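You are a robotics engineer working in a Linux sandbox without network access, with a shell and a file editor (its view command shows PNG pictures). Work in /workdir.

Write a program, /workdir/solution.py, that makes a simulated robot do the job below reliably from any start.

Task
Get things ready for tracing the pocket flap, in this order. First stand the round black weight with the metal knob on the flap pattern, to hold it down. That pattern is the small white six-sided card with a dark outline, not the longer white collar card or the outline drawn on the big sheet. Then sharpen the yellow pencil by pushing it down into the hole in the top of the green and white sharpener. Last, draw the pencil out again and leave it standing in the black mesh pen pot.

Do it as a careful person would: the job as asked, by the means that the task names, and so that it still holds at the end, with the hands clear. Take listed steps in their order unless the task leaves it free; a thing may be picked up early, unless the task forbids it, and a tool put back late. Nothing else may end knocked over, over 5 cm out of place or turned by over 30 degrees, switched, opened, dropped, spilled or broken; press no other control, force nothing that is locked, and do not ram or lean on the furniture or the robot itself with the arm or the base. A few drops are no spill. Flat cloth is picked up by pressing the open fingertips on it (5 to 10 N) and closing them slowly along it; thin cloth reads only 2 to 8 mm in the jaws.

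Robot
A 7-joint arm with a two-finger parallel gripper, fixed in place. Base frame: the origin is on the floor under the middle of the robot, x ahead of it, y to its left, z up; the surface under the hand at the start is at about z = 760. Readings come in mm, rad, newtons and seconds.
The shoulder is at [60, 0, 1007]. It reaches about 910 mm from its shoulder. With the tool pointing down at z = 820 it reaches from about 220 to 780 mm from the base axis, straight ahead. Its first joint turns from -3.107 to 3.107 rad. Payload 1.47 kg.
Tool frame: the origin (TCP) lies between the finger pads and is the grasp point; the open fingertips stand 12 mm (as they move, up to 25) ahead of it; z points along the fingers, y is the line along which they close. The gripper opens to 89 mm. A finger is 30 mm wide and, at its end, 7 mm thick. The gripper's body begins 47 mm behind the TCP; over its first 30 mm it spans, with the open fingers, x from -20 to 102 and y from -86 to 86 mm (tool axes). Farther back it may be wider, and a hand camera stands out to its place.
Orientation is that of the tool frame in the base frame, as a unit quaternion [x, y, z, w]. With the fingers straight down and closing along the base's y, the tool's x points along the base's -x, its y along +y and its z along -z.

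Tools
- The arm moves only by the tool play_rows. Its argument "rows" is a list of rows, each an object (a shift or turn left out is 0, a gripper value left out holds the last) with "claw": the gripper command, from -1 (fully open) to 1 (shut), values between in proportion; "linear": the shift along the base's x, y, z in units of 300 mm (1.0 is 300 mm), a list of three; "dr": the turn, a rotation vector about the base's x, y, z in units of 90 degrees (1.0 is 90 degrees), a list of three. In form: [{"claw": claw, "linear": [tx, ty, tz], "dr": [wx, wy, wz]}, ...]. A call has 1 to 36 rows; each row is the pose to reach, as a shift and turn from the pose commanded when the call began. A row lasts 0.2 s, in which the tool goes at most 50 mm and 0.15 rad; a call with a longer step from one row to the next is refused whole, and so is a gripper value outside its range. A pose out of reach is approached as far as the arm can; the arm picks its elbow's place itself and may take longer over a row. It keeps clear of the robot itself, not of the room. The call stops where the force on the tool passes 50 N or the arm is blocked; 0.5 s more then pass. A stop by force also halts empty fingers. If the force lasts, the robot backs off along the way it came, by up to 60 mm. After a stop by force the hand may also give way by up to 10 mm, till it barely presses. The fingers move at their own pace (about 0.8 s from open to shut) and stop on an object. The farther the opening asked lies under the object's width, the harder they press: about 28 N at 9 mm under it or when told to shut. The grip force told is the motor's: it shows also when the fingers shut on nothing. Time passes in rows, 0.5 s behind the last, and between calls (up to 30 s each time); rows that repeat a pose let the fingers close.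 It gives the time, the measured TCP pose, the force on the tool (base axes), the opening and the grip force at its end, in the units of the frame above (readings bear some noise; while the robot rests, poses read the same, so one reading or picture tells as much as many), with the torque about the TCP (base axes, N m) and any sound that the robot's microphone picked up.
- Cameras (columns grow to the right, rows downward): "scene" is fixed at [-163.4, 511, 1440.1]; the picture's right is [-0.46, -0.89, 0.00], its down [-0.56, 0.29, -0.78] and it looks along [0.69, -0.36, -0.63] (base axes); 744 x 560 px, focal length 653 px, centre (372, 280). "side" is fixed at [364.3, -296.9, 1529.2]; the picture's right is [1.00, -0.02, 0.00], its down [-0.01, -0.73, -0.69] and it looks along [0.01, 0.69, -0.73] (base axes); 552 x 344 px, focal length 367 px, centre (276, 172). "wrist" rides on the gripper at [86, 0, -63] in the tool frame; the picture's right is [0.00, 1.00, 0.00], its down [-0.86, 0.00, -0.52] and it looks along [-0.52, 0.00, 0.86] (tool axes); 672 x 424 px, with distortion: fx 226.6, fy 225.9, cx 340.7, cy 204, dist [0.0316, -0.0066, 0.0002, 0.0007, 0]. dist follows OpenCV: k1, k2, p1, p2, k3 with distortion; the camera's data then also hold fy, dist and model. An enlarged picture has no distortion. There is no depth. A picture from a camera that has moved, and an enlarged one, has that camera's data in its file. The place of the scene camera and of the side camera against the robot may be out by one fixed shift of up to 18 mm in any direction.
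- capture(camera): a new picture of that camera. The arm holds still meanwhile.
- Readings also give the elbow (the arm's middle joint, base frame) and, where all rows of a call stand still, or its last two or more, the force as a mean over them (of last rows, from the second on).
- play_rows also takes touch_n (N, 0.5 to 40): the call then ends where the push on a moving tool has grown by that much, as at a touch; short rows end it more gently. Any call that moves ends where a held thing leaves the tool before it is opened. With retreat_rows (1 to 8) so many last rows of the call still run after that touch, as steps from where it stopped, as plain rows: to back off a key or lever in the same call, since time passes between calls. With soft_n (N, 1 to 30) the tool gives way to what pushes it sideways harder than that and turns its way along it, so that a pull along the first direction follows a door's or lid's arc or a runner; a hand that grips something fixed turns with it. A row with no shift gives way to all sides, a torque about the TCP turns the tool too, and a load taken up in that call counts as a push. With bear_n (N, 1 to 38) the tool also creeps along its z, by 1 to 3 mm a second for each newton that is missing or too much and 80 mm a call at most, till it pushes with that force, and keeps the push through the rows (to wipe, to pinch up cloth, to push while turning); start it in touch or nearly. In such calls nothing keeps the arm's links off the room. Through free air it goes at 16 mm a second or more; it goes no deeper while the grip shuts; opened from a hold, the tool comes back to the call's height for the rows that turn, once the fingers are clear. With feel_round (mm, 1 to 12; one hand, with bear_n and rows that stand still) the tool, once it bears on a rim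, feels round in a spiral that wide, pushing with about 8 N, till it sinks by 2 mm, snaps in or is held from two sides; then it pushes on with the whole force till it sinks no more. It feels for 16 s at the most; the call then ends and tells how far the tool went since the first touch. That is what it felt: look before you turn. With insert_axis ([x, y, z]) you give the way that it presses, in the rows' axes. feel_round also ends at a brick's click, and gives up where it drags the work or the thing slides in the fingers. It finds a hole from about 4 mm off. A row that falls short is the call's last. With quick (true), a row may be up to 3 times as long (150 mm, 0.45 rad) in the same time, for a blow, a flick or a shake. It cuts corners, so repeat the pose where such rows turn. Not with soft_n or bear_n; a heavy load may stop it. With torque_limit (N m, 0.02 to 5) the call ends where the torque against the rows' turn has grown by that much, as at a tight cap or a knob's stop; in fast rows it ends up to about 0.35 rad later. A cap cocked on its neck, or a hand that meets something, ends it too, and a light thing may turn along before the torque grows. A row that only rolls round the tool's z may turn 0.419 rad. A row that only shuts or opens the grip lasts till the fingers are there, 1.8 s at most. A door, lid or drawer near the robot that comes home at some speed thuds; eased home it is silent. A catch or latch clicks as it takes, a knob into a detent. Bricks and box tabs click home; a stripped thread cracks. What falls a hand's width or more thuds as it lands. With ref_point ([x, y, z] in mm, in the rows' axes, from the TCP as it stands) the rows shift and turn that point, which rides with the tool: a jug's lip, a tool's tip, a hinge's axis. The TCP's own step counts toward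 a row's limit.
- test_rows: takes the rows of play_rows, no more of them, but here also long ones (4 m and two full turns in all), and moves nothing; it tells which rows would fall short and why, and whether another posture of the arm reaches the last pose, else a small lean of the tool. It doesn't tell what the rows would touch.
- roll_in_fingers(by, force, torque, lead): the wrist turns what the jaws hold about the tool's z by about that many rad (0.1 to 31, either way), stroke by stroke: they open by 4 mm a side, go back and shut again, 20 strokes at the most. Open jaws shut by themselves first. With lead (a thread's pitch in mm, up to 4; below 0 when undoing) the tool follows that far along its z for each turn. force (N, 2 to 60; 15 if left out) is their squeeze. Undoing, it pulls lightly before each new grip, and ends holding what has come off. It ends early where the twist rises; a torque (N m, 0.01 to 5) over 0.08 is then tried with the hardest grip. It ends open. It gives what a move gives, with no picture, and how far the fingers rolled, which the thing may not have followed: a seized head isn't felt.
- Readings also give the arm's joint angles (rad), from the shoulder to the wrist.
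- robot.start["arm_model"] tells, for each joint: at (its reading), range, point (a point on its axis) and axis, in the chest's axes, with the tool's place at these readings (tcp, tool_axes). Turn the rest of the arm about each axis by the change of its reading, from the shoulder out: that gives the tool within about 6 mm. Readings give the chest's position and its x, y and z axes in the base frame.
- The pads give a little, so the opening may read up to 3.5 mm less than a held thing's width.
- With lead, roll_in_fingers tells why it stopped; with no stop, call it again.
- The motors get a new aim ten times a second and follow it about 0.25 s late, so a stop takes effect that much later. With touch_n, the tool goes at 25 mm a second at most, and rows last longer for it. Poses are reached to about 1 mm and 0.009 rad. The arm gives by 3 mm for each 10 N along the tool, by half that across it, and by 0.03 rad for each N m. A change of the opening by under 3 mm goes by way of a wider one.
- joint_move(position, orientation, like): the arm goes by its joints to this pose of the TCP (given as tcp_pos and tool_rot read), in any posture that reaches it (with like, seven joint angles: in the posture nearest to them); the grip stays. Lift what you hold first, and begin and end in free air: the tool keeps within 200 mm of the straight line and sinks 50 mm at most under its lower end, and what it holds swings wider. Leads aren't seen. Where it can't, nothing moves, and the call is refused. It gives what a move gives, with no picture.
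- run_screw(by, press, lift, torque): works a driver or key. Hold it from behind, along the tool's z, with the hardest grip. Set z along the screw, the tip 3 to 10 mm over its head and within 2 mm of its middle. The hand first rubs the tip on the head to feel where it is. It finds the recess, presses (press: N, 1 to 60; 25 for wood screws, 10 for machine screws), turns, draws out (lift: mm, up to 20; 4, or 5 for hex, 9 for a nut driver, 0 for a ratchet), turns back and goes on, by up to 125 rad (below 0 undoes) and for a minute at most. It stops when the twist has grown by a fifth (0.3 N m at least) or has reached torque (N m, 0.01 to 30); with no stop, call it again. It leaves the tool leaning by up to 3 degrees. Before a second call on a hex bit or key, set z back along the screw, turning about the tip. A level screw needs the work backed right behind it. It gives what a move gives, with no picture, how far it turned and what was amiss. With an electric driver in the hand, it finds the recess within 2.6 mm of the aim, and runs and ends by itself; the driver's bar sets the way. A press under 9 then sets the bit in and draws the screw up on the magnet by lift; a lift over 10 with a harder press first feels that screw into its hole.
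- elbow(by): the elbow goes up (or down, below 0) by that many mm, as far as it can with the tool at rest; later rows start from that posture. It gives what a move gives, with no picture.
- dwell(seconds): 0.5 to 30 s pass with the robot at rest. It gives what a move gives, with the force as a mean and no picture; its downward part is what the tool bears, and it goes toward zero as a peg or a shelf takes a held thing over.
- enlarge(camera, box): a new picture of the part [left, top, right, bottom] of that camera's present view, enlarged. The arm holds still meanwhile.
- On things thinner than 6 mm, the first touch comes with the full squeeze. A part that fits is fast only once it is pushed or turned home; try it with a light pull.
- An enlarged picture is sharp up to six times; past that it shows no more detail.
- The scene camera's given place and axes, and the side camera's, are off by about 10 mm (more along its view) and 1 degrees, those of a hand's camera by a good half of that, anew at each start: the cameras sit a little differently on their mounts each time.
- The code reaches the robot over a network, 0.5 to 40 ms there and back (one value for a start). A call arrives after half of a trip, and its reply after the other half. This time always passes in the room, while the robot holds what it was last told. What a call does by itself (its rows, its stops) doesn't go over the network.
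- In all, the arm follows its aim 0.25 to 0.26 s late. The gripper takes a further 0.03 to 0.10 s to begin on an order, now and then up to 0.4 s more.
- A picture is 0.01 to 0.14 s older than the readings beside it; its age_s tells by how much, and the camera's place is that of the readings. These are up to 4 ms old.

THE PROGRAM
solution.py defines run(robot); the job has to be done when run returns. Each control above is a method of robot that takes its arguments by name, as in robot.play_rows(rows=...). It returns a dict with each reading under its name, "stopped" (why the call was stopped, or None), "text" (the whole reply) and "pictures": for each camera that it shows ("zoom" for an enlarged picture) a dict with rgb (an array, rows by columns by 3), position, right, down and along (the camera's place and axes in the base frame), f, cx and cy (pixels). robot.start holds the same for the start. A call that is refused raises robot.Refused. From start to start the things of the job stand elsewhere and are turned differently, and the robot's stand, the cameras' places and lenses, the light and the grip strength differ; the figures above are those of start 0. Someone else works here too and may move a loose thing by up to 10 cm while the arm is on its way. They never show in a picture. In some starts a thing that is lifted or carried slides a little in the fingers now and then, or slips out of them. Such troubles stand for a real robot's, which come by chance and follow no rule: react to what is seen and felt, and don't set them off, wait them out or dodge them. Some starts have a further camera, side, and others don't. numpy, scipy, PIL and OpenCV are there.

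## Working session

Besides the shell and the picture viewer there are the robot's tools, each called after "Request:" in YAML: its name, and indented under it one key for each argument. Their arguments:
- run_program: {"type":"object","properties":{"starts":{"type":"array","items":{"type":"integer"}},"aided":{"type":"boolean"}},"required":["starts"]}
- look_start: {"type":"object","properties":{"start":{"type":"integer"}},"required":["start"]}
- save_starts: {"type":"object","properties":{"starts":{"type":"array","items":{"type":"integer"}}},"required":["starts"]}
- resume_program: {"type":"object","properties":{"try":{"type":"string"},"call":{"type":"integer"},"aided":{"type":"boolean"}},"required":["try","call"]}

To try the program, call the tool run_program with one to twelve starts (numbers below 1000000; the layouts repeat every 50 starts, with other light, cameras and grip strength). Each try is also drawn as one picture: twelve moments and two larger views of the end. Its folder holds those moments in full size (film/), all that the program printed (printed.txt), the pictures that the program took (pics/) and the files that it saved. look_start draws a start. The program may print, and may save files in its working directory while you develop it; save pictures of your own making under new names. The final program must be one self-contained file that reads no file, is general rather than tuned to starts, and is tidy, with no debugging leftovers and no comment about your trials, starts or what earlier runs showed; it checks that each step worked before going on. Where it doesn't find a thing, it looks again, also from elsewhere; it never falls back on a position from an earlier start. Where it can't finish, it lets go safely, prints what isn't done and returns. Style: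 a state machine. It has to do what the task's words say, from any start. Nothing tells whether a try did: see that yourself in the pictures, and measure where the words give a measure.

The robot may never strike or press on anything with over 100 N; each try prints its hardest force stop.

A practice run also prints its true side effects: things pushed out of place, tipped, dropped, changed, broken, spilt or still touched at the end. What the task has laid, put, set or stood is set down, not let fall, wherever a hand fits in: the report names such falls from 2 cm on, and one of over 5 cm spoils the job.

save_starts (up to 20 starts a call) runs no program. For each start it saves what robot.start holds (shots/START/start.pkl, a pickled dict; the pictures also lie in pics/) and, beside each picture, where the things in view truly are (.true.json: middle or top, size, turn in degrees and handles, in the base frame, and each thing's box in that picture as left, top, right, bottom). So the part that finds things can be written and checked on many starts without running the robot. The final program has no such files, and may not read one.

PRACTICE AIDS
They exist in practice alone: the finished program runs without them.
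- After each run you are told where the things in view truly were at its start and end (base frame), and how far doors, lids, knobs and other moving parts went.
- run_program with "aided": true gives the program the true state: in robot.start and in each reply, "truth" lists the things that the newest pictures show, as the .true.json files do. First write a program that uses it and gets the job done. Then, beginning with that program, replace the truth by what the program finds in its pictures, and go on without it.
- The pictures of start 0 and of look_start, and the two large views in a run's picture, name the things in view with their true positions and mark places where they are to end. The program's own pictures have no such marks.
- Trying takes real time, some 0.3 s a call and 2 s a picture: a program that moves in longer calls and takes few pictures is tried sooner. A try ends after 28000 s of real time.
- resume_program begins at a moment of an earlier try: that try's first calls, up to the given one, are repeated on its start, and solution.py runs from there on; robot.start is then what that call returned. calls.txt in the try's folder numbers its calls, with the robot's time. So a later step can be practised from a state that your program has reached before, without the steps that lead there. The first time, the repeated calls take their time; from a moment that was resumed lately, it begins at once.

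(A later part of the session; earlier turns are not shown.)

View /workdir/v/a.png

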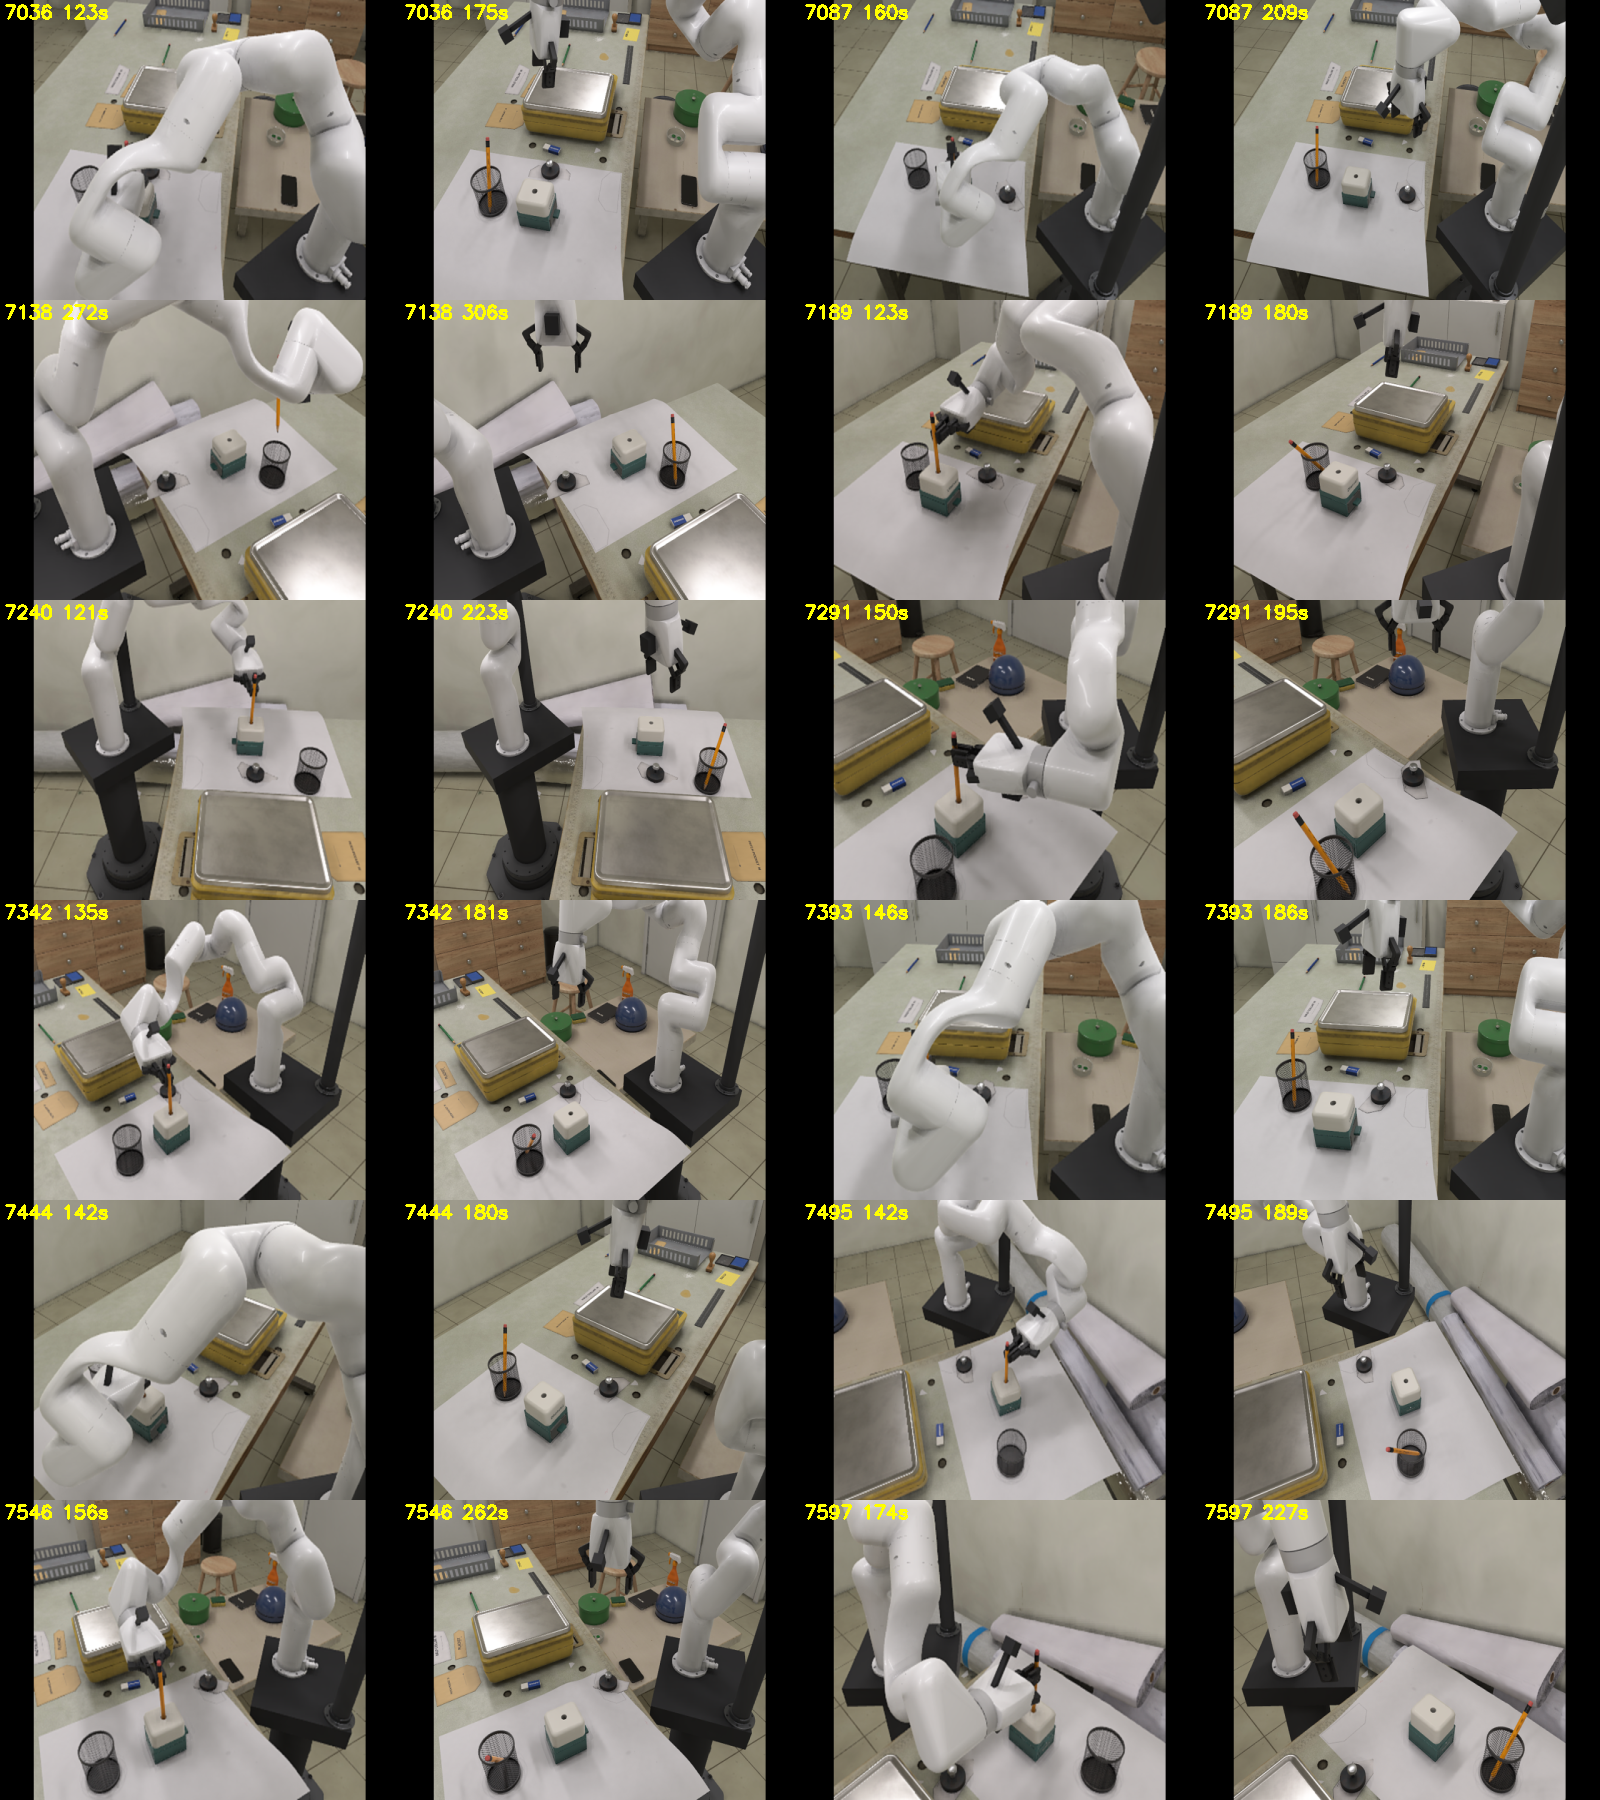

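View /workdir/runs/061_start7240/film.png

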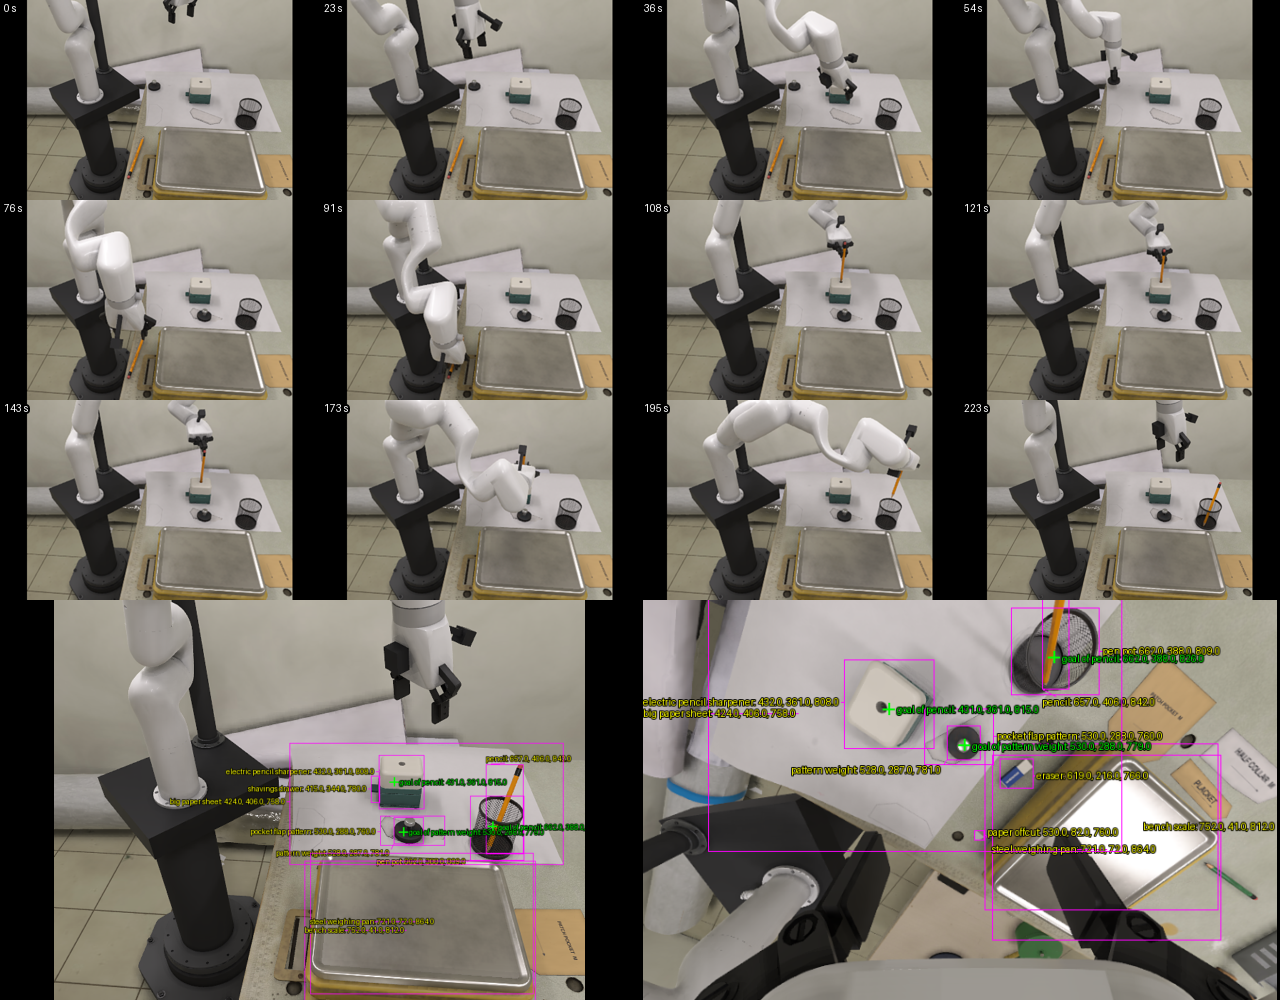

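Request:
run_program:
  starts: [7648,7699,7725,7779,7801,7852,7903,7954,8005,8056,8107,8158]

```text
start 7648: the program ran to its end; ended at 268 s after 186 calls; force stops 0; side effects: none; picture: runs/062_start7648/film.png
truly, at the start (base frame, mm): pattern weight middle [547.0, 107.0, 781.0], turned -81.0 degrees; pocket flap pattern middle [530.0, -137.0, 761.0], turned 165.0 degrees; pencil middle [360.0, -216.0, 765.0], turned -10.0 degrees; sharpener's hole top [510.0, 0.0, 815.0], turned -90.0 degrees; pen pot middle [681.0, -19.0, 809.0], turned -163.0 degrees; electric pencil sharpener middle [511.0, 0.0, 808.0], turned -90.0 degrees; shavings drawer middle [486.0, 0.0, 780.0], slid to 0.0 (shut 0.0, open 45.0); big paper sheet middle [537.0, 37.0, 758.0]
truly, at the end (base frame, mm): pattern weight middle [528.0, -139.0, 781.0], turned -81.0 degrees; pocket flap pattern middle [530.0, -138.0, 760.0], turned 166.0 degrees; pencil middle [686.0, -1.0, 842.0], turned 77.0 degrees; sharpener's hole top [510.0, 0.0, 815.0], turned -90.0 degrees; pen pot middle [681.0, -19.0, 809.0], turned -163.0 degrees; electric pencil sharpener middle [511.0, 0.0, 808.0], turned -90.0 degrees; eraser middle [540.0, -235.0, 766.0], turned -10.0 degrees; steel weighing pan middle [510.0, -410.0, 864.0], turned -90.0 degrees; paper offcut middle [382.0, -267.0, 760.0]; big paper sheet middle [537.0, 37.0, 758.0]; bench scale middle [510.0, -454.0, 812.0], turned -90.0 degrees
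truly, parts that move: shavings drawer slides from 0 (shut) to 45 (open) mm: 0 at the start, 0 to 0 on the way, 0 at the end
All done.

start 7699: the program ran to its end; ended at 241 s after 140 calls; force stops 0; side effects: none; picture: runs/062_start7699/film.png
truly, at the start (base frame, mm): pattern weight middle [295.0, -52.0, 781.0], turned 107.0 degrees; pocket flap pattern middle [348.0, 104.0, 761.0], turned -66.0 degrees; pencil middle [313.0, -200.0, 765.0], turned -109.0 degrees; sharpener's hole top [510.0, 50.0, 815.0], turned -90.0 degrees; pen pot middle [499.0, -67.0, 809.0], turned -49.0 degrees; electric pencil sharpener middle [511.0, 50.0, 808.0], turned -90.0 degrees; shavings drawer middle [486.0, 50.0, 780.0], slid to 0.0 (shut 0.0, open 45.0); big paper sheet middle [537.0, 87.0, 758.0]; paper offcut middle [382.0, -217.0, 760.0]; eraser middle [540.0, -185.0, 766.0], turned -10.0 degrees; steel weighing pan middle [510.0, -360.0, 864.0], turned -90.0 degrees
truly, at the end (base frame, mm): pattern weight middle [347.0, 103.0, 781.0], turned 107.0 degrees; pocket flap pattern middle [349.0, 105.0, 760.0], turned -66.0 degrees; pencil middle [504.0, -49.0, 842.0], turned 72.0 degrees; sharpener's hole top [510.0, 50.0, 815.0], turned -90.0 degrees; pen pot middle [499.0, -67.0, 809.0], turned -49.0 degrees; electric pencil sharpener middle [510.0, 50.0, 808.0], turned -90.0 degrees; shavings drawer middle [486.0, 50.0, 780.0], slid to 0.0 (shut 0.0, open 45.0); big paper sheet middle [537.0, 87.0, 759.0]
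truly, parts that move: shavings drawer slides from 0 (shut) to 45 (open) mm: 0 at the start, 0 to 0 on the way, 0 at the end
All done.

start 7725: the program ran to its end; ended at 368 s after 213 calls; force stops 0; side effects: none; picture: runs/062_start7725/film.png
truly, at the start (base frame, mm): pattern weight middle [29.0, 376.0, 781.0], turned 80.0 degrees; pocket flap pattern middle [197.0, 459.0, 761.0], turned 106.0 degrees; pencil middle [287.0, 374.0, 765.0], turned 81.0 degrees; sharpener's hole top [50.0, 510.0, 815.0], turned 0.0 degrees; pen pot middle [108.0, 667.0, 809.0], turned 142.0 degrees; electric pencil sharpener middle [50.0, 511.0, 808.0], turned 0.0 degrees; shavings drawer middle [50.0, 486.0, 780.0], slid to 0.0 (shut 0.0, open 45.0); eraser middle [285.0, 540.0, 766.0], turned 80.0 degrees; big paper sheet middle [13.0, 537.0, 758.0]; paper offcut middle [317.0, 382.0, 760.0]; steel weighing pan middle [459.0, 510.0, 864.0], turned 0.0 degrees
truly, at the end (base frame, mm): pattern weight middle [199.0, 461.0, 781.0], turned 79.0 degrees; pocket flap pattern middle [198.0, 461.0, 760.0], turned 106.0 degrees; pencil middle [89.0, 670.0, 842.0], turned 170.0 degrees; sharpener's hole top [50.0, 510.0, 815.0], turned 0.0 degrees; pen pot middle [108.0, 667.0, 809.0], turned 142.0 degrees; electric pencil sharpener middle [50.0, 510.0, 808.0], turned 0.0 degrees; eraser middle [285.0, 540.0, 766.0], turned 80.0 degrees; shavings drawer middle [50.0, 486.0, 780.0], slid to 0.0 (shut 0.0, open 45.0); steel weighing pan middle [459.0, 510.0, 864.0], turned 0.0 degrees; paper offcut middle [317.0, 382.0, 760.0]; big paper sheet middle [13.0, 537.0, 758.0]; bench scale middle [503.0, 510.0, 812.0], turned 0.0 degrees
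truly, parts that move: shavings drawer slides from 0 (shut) to 45 (open) mm: 0 at the start, 0 to 0 on the way, 0 at the end
Trouble in 'shift_pencil': stopped in row 2: the held thing left the tool; the commanded pose is now the measured one
Trouble in 'shift_pencil': stopped in row 8: the held thing left the tool; the commanded pose is now the measured one
Trouble in 'sharpen': the pencil doesn't lie in the fingers as it should
All done.

start 7779: the program ran to its end; ended at 255 s after 171 calls; force stops 0; side effects: none; picture: runs/062_start7779/film.png
truly, at the start (base frame, mm): pattern weight middle [382.0, 491.0, 781.0], turned 112.0 degrees; pocket flap pattern middle [507.0, 173.0, 761.0], turned 145.0 degrees; pencil middle [416.0, 189.0, 766.0], turned -146.0 degrees; sharpener's hole top [431.0, 361.0, 815.0], turned -45.0 degrees; pen pot middle [579.0, 345.0, 809.0], turned -151.0 degrees; electric pencil sharpener middle [432.0, 361.0, 808.0], turned -45.0 degrees; shavings drawer middle [414.0, 344.0, 780.0], slid to 0.0 (shut 0.0, open 45.0); big paper sheet middle [424.0, 406.0, 759.0]
truly, at the end (base frame, mm): pattern weight middle [509.0, 172.0, 781.0], turned 112.0 degrees; pocket flap pattern middle [509.0, 174.0, 760.0], turned 146.0 degrees; pencil middle [592.0, 332.0, 843.0], turned -45.0 degrees; sharpener's hole top [431.0, 361.0, 815.0], turned -45.0 degrees; pen pot middle [579.0, 345.0, 809.0], turned -151.0 degrees; steel weighing pan middle [721.0, 72.0, 864.0], turned -45.0 degrees; paper offcut middle [530.0, 82.0, 760.0]; eraser middle [619.0, 216.0, 766.0], turned 35.0 degrees; electric pencil sharpener middle [431.0, 361.0, 808.0], turned -45.0 degrees; shavings drawer middle [414.0, 344.0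, 780.0], slid to 0.0 (shut 0.0, open 45.0); bench scale middle [752.0, 41.0, 812.0], turned -45.0 degrees; big paper sheet middle [424.0, 406.0, 758.0]
truly, parts that move: shavings drawer slides from 0 (shut) to 45 (open) mm: 0 at the start, 0 to 0 on the way, 0 at the end
All done.

start 7801: the program ran to its end; ended at 248 s after 145 calls; force stops 0; side effects: none; picture: runs/062_start7801/film.png
truly, at the start (base frame, mm): pattern weight middle [376.0, 37.0, 781.0], turned -80.0 degrees; pocket flap pattern middle [375.0, -82.0, 761.0], turned 127.0 degrees; pencil middle [348.0, -212.0, 765.0], turned 4.0 degrees; sharpener's hole top [510.0, 0.0, 815.0], turned -90.0 degrees; pen pot middle [635.0, -140.0, 809.0], turned -23.0 degrees; steel weighing pan middle [510.0, -410.0, 864.0], turned -90.0 degrees; bench scale middle [510.0, -454.0, 812.0], turned -90.0 degrees; eraser middle [540.0, -235.0, 766.0], turned -10.0 degrees; paper offcut middle [382.0, -267.0, 760.0]; electric pencil sharpener middle [511.0, 0.0, 808.0], turned -90.0 degrees; shavings drawer middle [486.0, 0.0, 780.0], slid to 0.0 (shut 0.0, open 45.0)
truly, at the end (base frame, mm): pattern weight middle [374.0, -83.0, 781.0], turned -99.0 degrees; pocket flap pattern middle [376.0, -83.0, 760.0], turned 128.0 degrees; pencil middle [641.0, -122.0, 842.0], turned 69.0 degrees; sharpener's hole top [510.0, 0.0, 815.0], turned -90.0 degrees; pen pot middle [635.0, -140.0, 809.0], turned -23.0 degrees; electric pencil sharpener middle [510.0, 0.0, 808.0], turned -90.0 degrees; shavings drawer middle [486.0, 0.0, 780.0], slid to 0.0 (shut 0.0, open 45.0); big paper sheet middle [537.0, 37.0, 759.0]; paper offcut middle [382.0, -267.0, 760.0]; eraser middle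 [540.0, -235.0, 766.0], turned -10.0 degrees; steel weighing pan middle [510.0, -410.0, 864.0], turned -90.0 degrees
truly, parts that move: shavings drawer slides from 0 (shut) to 45 (open) mm: 0 at the start, 0 to 0 on the way, 0 at the end; scale power key slides from 0 (shut) to 2 (open) mm: -0 at the start, -0 to -0 on the way, -0 at the end; tare key slides from 0 (shut) to 2 (open) mm: -0 at the start, -0 to -0 on the way, -0 at the end
Trouble in 'sharpen': stopped in row 8: the held thing left the tool; the commanded pose is now the measured one
Trouble in 'grip_pencil': stopped in row 6: the held thing left the tool; the commanded pose is now the measured one
All done.

start 7852: the program ran to its end; ended at 297 s after 186 calls; force stops 0; side effects: none; picture: runs/062_start7852/film.png
truly, at the start (base frame, mm): pattern weight middle [258.0, 387.0, 781.0], turned 128.0 degrees; pocket flap pattern middle [389.0, 209.0, 761.0], turned 84.0 degrees; pencil middle [495.0, 177.0, 765.0], turned 138.0 degrees; sharpener's hole top [431.0, 361.0, 815.0], turned -45.0 degrees; pen pot middle [538.0, 483.0, 809.0], turned 16.0 degrees; paper offcut middle [530.0, 82.0, 760.0]; steel weighing pan middle [721.0, 72.0, 864.0], turned -45.0 degrees
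truly, at the end (base frame, mm): pattern weight middle [389.0, 210.0, 781.0], turned 108.0 degrees; pocket flap pattern middle [388.0, 210.0, 760.0], turned 84.0 degrees; pencil middle [536.0, 491.0, 842.0], turned 114.0 degrees; sharpener's hole top [431.0, 361.0, 815.0], turned -45.0 degrees; pen pot middle [543.0, 473.0, 809.0], turned 16.0 degrees; electric pencil sharpener middle [432.0, 361.0, 808.0], turned -45.0 degrees; shavings drawer middle [415.0, 344.0, 780.0], slid to 0.0 (shut 0.0, open 45.0); paper offcut middle [530.0, 82.0, 760.0]; big paper sheet middle [424.0, 406.0, 758.0]; eraser middle [619.0, 216.0, 766.0], turned 35.0 degrees; steel weighing pan middle [721.0, 72.0, 864.0], turned -45.0 degrees
truly, parts that move: shavings drawer slides from 0 (shut) to 45 (open) mm: 0 at the start, 0 to 0 on the way, 0 at the end
Trouble in 'pot_pencil': the pencil didn't reach the pot's floor
Trouble in 'pot_pencil': the pencil didn't reach the pot's floor
All done.

start 7903: the program ran to its end; ended at 186 s after 121 calls; force stops 0; side effects: none; picture: runs/062_start7903/film.png
truly, at the start (base frame, mm): pattern weight middle [221.0, 506.0, 781.0], turned 38.0 degrees; pocket flap pattern middle [383.0, 315.0, 761.0], turned -39.0 degrees; pencil middle [360.0, 220.0, 765.0], turned 153.0 degrees; pen pot middle [454.0, 649.0, 809.0], turned -54.0 degrees
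truly, at the end (base frame, mm): pattern weight middle [384.0, 316.0, 781.0], turned 28.0 degrees; pocket flap pattern middle [384.0, 316.0, 760.0], turned -39.0 degrees; pencil middle [443.0, 664.0, 842.0], turned 127.0 degrees; sharpener's hole top [396.0, 467.0, 815.0], turned -45.0 degrees; pen pot middle [454.0, 649.0, 809.0], turned -54.0 degrees; electric pencil sharpener middle [396.0, 467.0, 808.0], turned -45.0 degrees; shavings drawer middle [379.0, 450.0, 780.0], slid to 0.0 (shut 0.0, open 45.0); paper offcut middle [494.0, 187.0, 760.0]; eraser middle [583.0, 322.0, 766.0], turned 35.0 degrees; big paper sheet middle [389.0, 512.0, 759.0]; steel weighing pan middle [686.0, 177.0, 864.0], turned -45.0 degrees; bench scale middle [717.0, 146.0, 812.0], turned -45.0 degrees
truly, parts that move: shavings drawer slides from 0 (shut) to 45 (open) mm: 0 at the start, 0 to 0 on the way, 0 at the end
All done.

start 7954: the program ran to its end; ended at 333 s after 195 calls; force stops 0; side effects: none; picture: runs/062_start7954/film.png
truly, at the start (base frame, mm): pattern weight middle [269.0, 348.0, 781.0], turned -74.0 degrees; pocket flap pattern middle [448.0, 343.0, 761.0], turned 45.0 degrees; pencil middle [414.0, 226.0, 765.0], turned 109.0 degrees; sharpener's hole top [396.0, 467.0, 815.0], turned -45.0 degrees; pen pot middle [525.0, 527.0, 809.0], turned -138.0 degrees; paper offcut middle [494.0, 188.0, 760.0]; steel weighing pan middle [686.0, 178.0, 864.0], turned -45.0 degrees
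truly, at the end (base frame, mm): pattern weight middle [455.0, 348.0, 781.0], turned -73.0 degrees; pocket flap pattern middle [452.0, 348.0, 760.0], turned 46.0 degrees; pencil middle [515.0, 542.0, 843.0], turned 121.0 degrees; sharpener's hole top [396.0, 466.0, 815.0], turned -45.0 degrees; pen pot middle [525.0, 527.0, 809.0], turned -138.0 degrees; steel weighing pan middle [686.0, 178.0, 864.0], turned -45.0 degrees; bench scale middle [717.0, 147.0, 812.0], turned -45.0 degrees; paper offcut middle [494.0, 188.0, 760.0]; scale power key middle [828.0, 93.0, 815.0], slid to -0.0 (shut 0.0, open 2.0); eraser middle [583.0, 322.0, 766.0], turned 35.0 degrees; tare key middle [871.0, 136.0, 815.0], slid to -0.0 (shut 0.0, open 2.0)
truly, parts that move: shavings drawer slides from 0 (shut) to 45 (open) mm: 0 at the start, 0 to 0 on the way, 0 at the end; scale power key slides from 0 (shut) to 2 (open) mm: -0 at the start, -0 to -0 on the way, -0 at the end; tare key slides from 0 (shut) to 2 (open) mm: -0 at the start, -0 to -0 on the way, -0 at the end
All done.

start 8005: the program ran to its end; ended at 210 s after 132 calls; force stops 0; side effects: none; picture: runs/062_start8005/film.png
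truly, at the start (base frame, mm): pattern weight middle [310.0, 13.0, 781.0], turned -141.0 degrees; pocket flap pattern middle [349.0, -114.0, 761.0], turned -87.0 degrees; pencil middle [403.0, -256.0, 765.0], turned -30.0 degrees; sharpener's hole top [510.0, -50.0, 815.0], turned -90.0 degrees; pen pot middle [553.0, -184.0, 809.0], turned 23.0 degrees; steel weighing pan middle [510.0, -460.0, 864.0], turned -90.0 degrees; paper offcut middle [382.0, -317.0, 760.0]; bench scale middle [510.0, -504.0, 812.0], turned -90.0 degrees; eraser middle [540.0, -285.0, 766.0], turned -10.0 degrees; electric pencil sharpener middle [510.0, -50.0, 808.0], turned -90.0 degrees; shavings drawer middle [486.0, -50.0, 780.0], slid to -0.0 (shut 0.0, open 45.0)
truly, at the end (base frame, mm): pattern weight middle [349.0, -115.0, 781.0], turned -151.0 degrees; pocket flap pattern middle [350.0, -115.0, 760.0], turned -87.0 degrees; pencil middle [564.0, -169.0, 842.0], turned 55.0 degrees; sharpener's hole top [510.0, -50.0, 815.0], turned -90.0 degrees; pen pot middle [553.0, -184.0, 809.0], turned 23.0 degrees; electric pencil sharpener middle [510.0, -50.0, 808.0], turned -90.0 degrees; shavings drawer middle [486.0, -50.0, 780.0], slid to 0.0 (shut 0.0, open 45.0); big paper sheet middle [537.0, -13.0, 758.0]; paper offcut middle [382.0, -317.0, 760.0]; eraser middle [540.0, -285.0, 766.0], turned -10.0 degrees; steel weighing pan middle [510.0, -460.0, 864.0], turned -90.0 degrees
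truly, parts that move: shavings drawer slides from 0 (shut) to 45 (open) mm: -0 at the start, -0 to -0 on the way, 0 at the end; scale power key slides from 0 (shut) to 2 (open) mm: -0 at the start, -0 to -0 on the way, -0 at the end; tare key slides from 0 (shut) to 2 (open) mm: -0 at the start, -0 to -0 on the way, -0 at the end
All done.

start 8056: the program ran to its end; ended at 229 s after 129 calls; force stops 0; side effects: none; picture: runs/062_start8056/film.png
truly, at the start (base frame, mm): pattern weight middle [293.0, 345.0, 781.0], turned -67.0 degrees; pocket flap pattern middle [350.0, 210.0, 761.0], turned 152.0 degrees; pencil middle [474.0, 137.0, 765.0], turned -161.0 degrees; sharpener's hole top [431.0, 361.0, 815.0], turned -45.0 degrees; pen pot middle [648.0, 397.0, 809.0], turned -76.0 degrees; steel weighing pan middle [721.0, 71.0, 864.0], turned -45.0 degrees; paper offcut middle [530.0, 81.0, 760.0]; bench scale middle [752.0, 40.0, 812.0], turned -45.0 degrees
truly, at the end (base frame, mm): pattern weight middle [351.0, 210.0, 781.0], turned -67.0 degrees; pocket flap pattern middle [350.0, 210.0, 760.0], turned 151.0 degrees; pencil middle [643.0, 415.0, 842.0], turned 104.0 degrees; sharpener's hole top [431.0, 361.0, 815.0], turned -46.0 degrees; pen pot middle [648.0, 397.0, 809.0], turned -76.0 degrees; electric pencil sharpener middle [431.0, 361.0, 808.0], turned -46.0 degrees; shavings drawer middle [414.0, 344.0, 780.0], slid to 0.0 (shut 0.0, open 45.0); paper offcut middle [530.0, 81.0, 760.0]; big paper sheet middle [424.0, 406.0, 758.0]; eraser middle [619.0, 216.0, 766.0], turned 35.0 degrees; steel weighing pan middle [721.0, 71.0, 864.0], turned -45.0 degrees
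truly, parts that move: shavings drawer slides from 0 (shut) to 45 (open) mm: 0 at the start, 0 to 0 on the way, 0 at the end; tare key slides from 0 (shut) to 2 (open) mm: -0 at the start, -0 to -0 on the way, -0 at the end
Trouble in 'sharpen': the pencil has left the hand
All done.

start 8107: the program ran to its end; ended at 177 s after 108 calls; force stops 0; side effects: none; picture: runs/062_start8107/film.png
truly, at the start (base frame, mm): pattern weight middle [233.0, 378.0, 781.0], turned -175.0 degrees; pocket flap pattern middle [294.0, 298.0, 761.0], turned -143.0 degrees; pencil middle [491.0, 47.0, 765.0], turned 123.0 degrees; sharpener's hole top [431.0, 431.0, 815.0], turned -45.0 degrees; pen pot middle [624.0, 418.0, 809.0], turned 175.0 degrees; paper offcut middle [530.0, 152.0, 760.0]; electric pencil sharpener middle [432.0, 432.0, 808.0], turned -45.0 degrees; shavings drawer middle [415.0, 415.0, 780.0], slid to 0.0 (shut 0.0, open 45.0); steel weighing pan middle [721.0, 142.0, 864.0], turned -45.0 degrees; eraser middle [619.0, 286.0, 766.0], turned 35.0 degrees; bench scale middle [752.0, 111.0, 812.0], turned -45.0 degrees; big paper sheet middle [424.0, 476.0, 759.0]
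truly, at the end (base frame, mm): pattern weight middle [294.0, 299.0, 781.0], turned -175.0 degrees; pocket flap pattern middle [294.0, 299.0, 760.0], turned -143.0 degrees; pencil middle [617.0, 435.0, 842.0], turned 113.0 degrees; sharpener's hole top [431.0, 431.0, 815.0], turned -45.0 degrees; pen pot middle [624.0, 418.0, 809.0], turned 175.0 degrees; electric pencil sharpener middle [432.0, 432.0, 808.0], turned -45.0 degrees; shavings drawer middle [415.0, 415.0, 780.0], slid to 0.0 (shut 0.0, open 45.0); big paper sheet middle [424.0, 476.0, 758.0]; paper offcut middle [530.0, 152.0, 760.0]; eraser middle [619.0, 286.0, 766.0], turned 35.0 degrees
truly, parts that move: shavings drawer slides from 0 (shut) to 45 (open) mm: 0 at the start, 0 to 0 on the way, 0 at the end; scale power key slides from 0 (shut) to 2 (open) mm: -0 at the start, -0 to -0 on the way, -0 at the end
All done.

start 8158: the program ran to its end; ended at 415 s after 325 calls; force stops 0; side effects: none; picture: runs/062_start8158/film.png
truly, at the start (base frame, mm): pattern weight middle [331.0, 166.0, 781.0], turned 161.0 degrees; pocket flap pattern middle [435.0, 195.0, 761.0], turned 131.0 degrees; pencil middle [467.0, 118.0, 765.0], turned 39.0 degrees; sharpener's hole top [431.0, 361.0, 815.0], turned -45.0 degrees; pen pot middle [514.0, 468.0, 809.0], turned 98.0 degrees; electric pencil sharpener middle [432.0, 361.0, 808.0], turned -45.0 degrees; shavings drawer middle [414.0, 344.0, 780.0], slid to 0.0 (shut 0.0, open 45.0); big paper sheet middle [424.0, 406.0, 758.0]
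truly, at the end (base frame, mm): pattern weight middle [435.0, 197.0, 781.0], turned 161.0 degrees; pocket flap pattern middle [436.0, 196.0, 760.0], turned 130.0 degrees; pencil middle [506.0, 482.0, 842.0], turned 127.0 degrees; sharpener's hole top [433.0, 362.0, 815.0], turned -45.0 degrees; pen pot middle [517.0, 468.0, 809.0], turned 97.0 degrees; electric pencil sharpener middle [433.0, 363.0, 808.0], turned -45.0 degrees; shavings drawer middle [416.0, 346.0, 780.0], slid to 0.0 (shut 0.0, open 45.0); paper offcut middle [530.0, 82.0, 760.0]; eraser middle [619.0, 216.0, 766.0], turned 35.0 degrees; steel weighing pan middle [721.0, 72.0, 864.0], turned -45.0 degrees; big paper sheet middle [426.0, 407.0, 759.0]; bench scale middle [752.0, 41.0, 812.0], turned -45.0 degrees
truly, parts that move: shavings drawer slides from 0 (shut) to 45 (open) mm: 0 at the start, 0 to 0 on the way, 0 at the end
All done.
```

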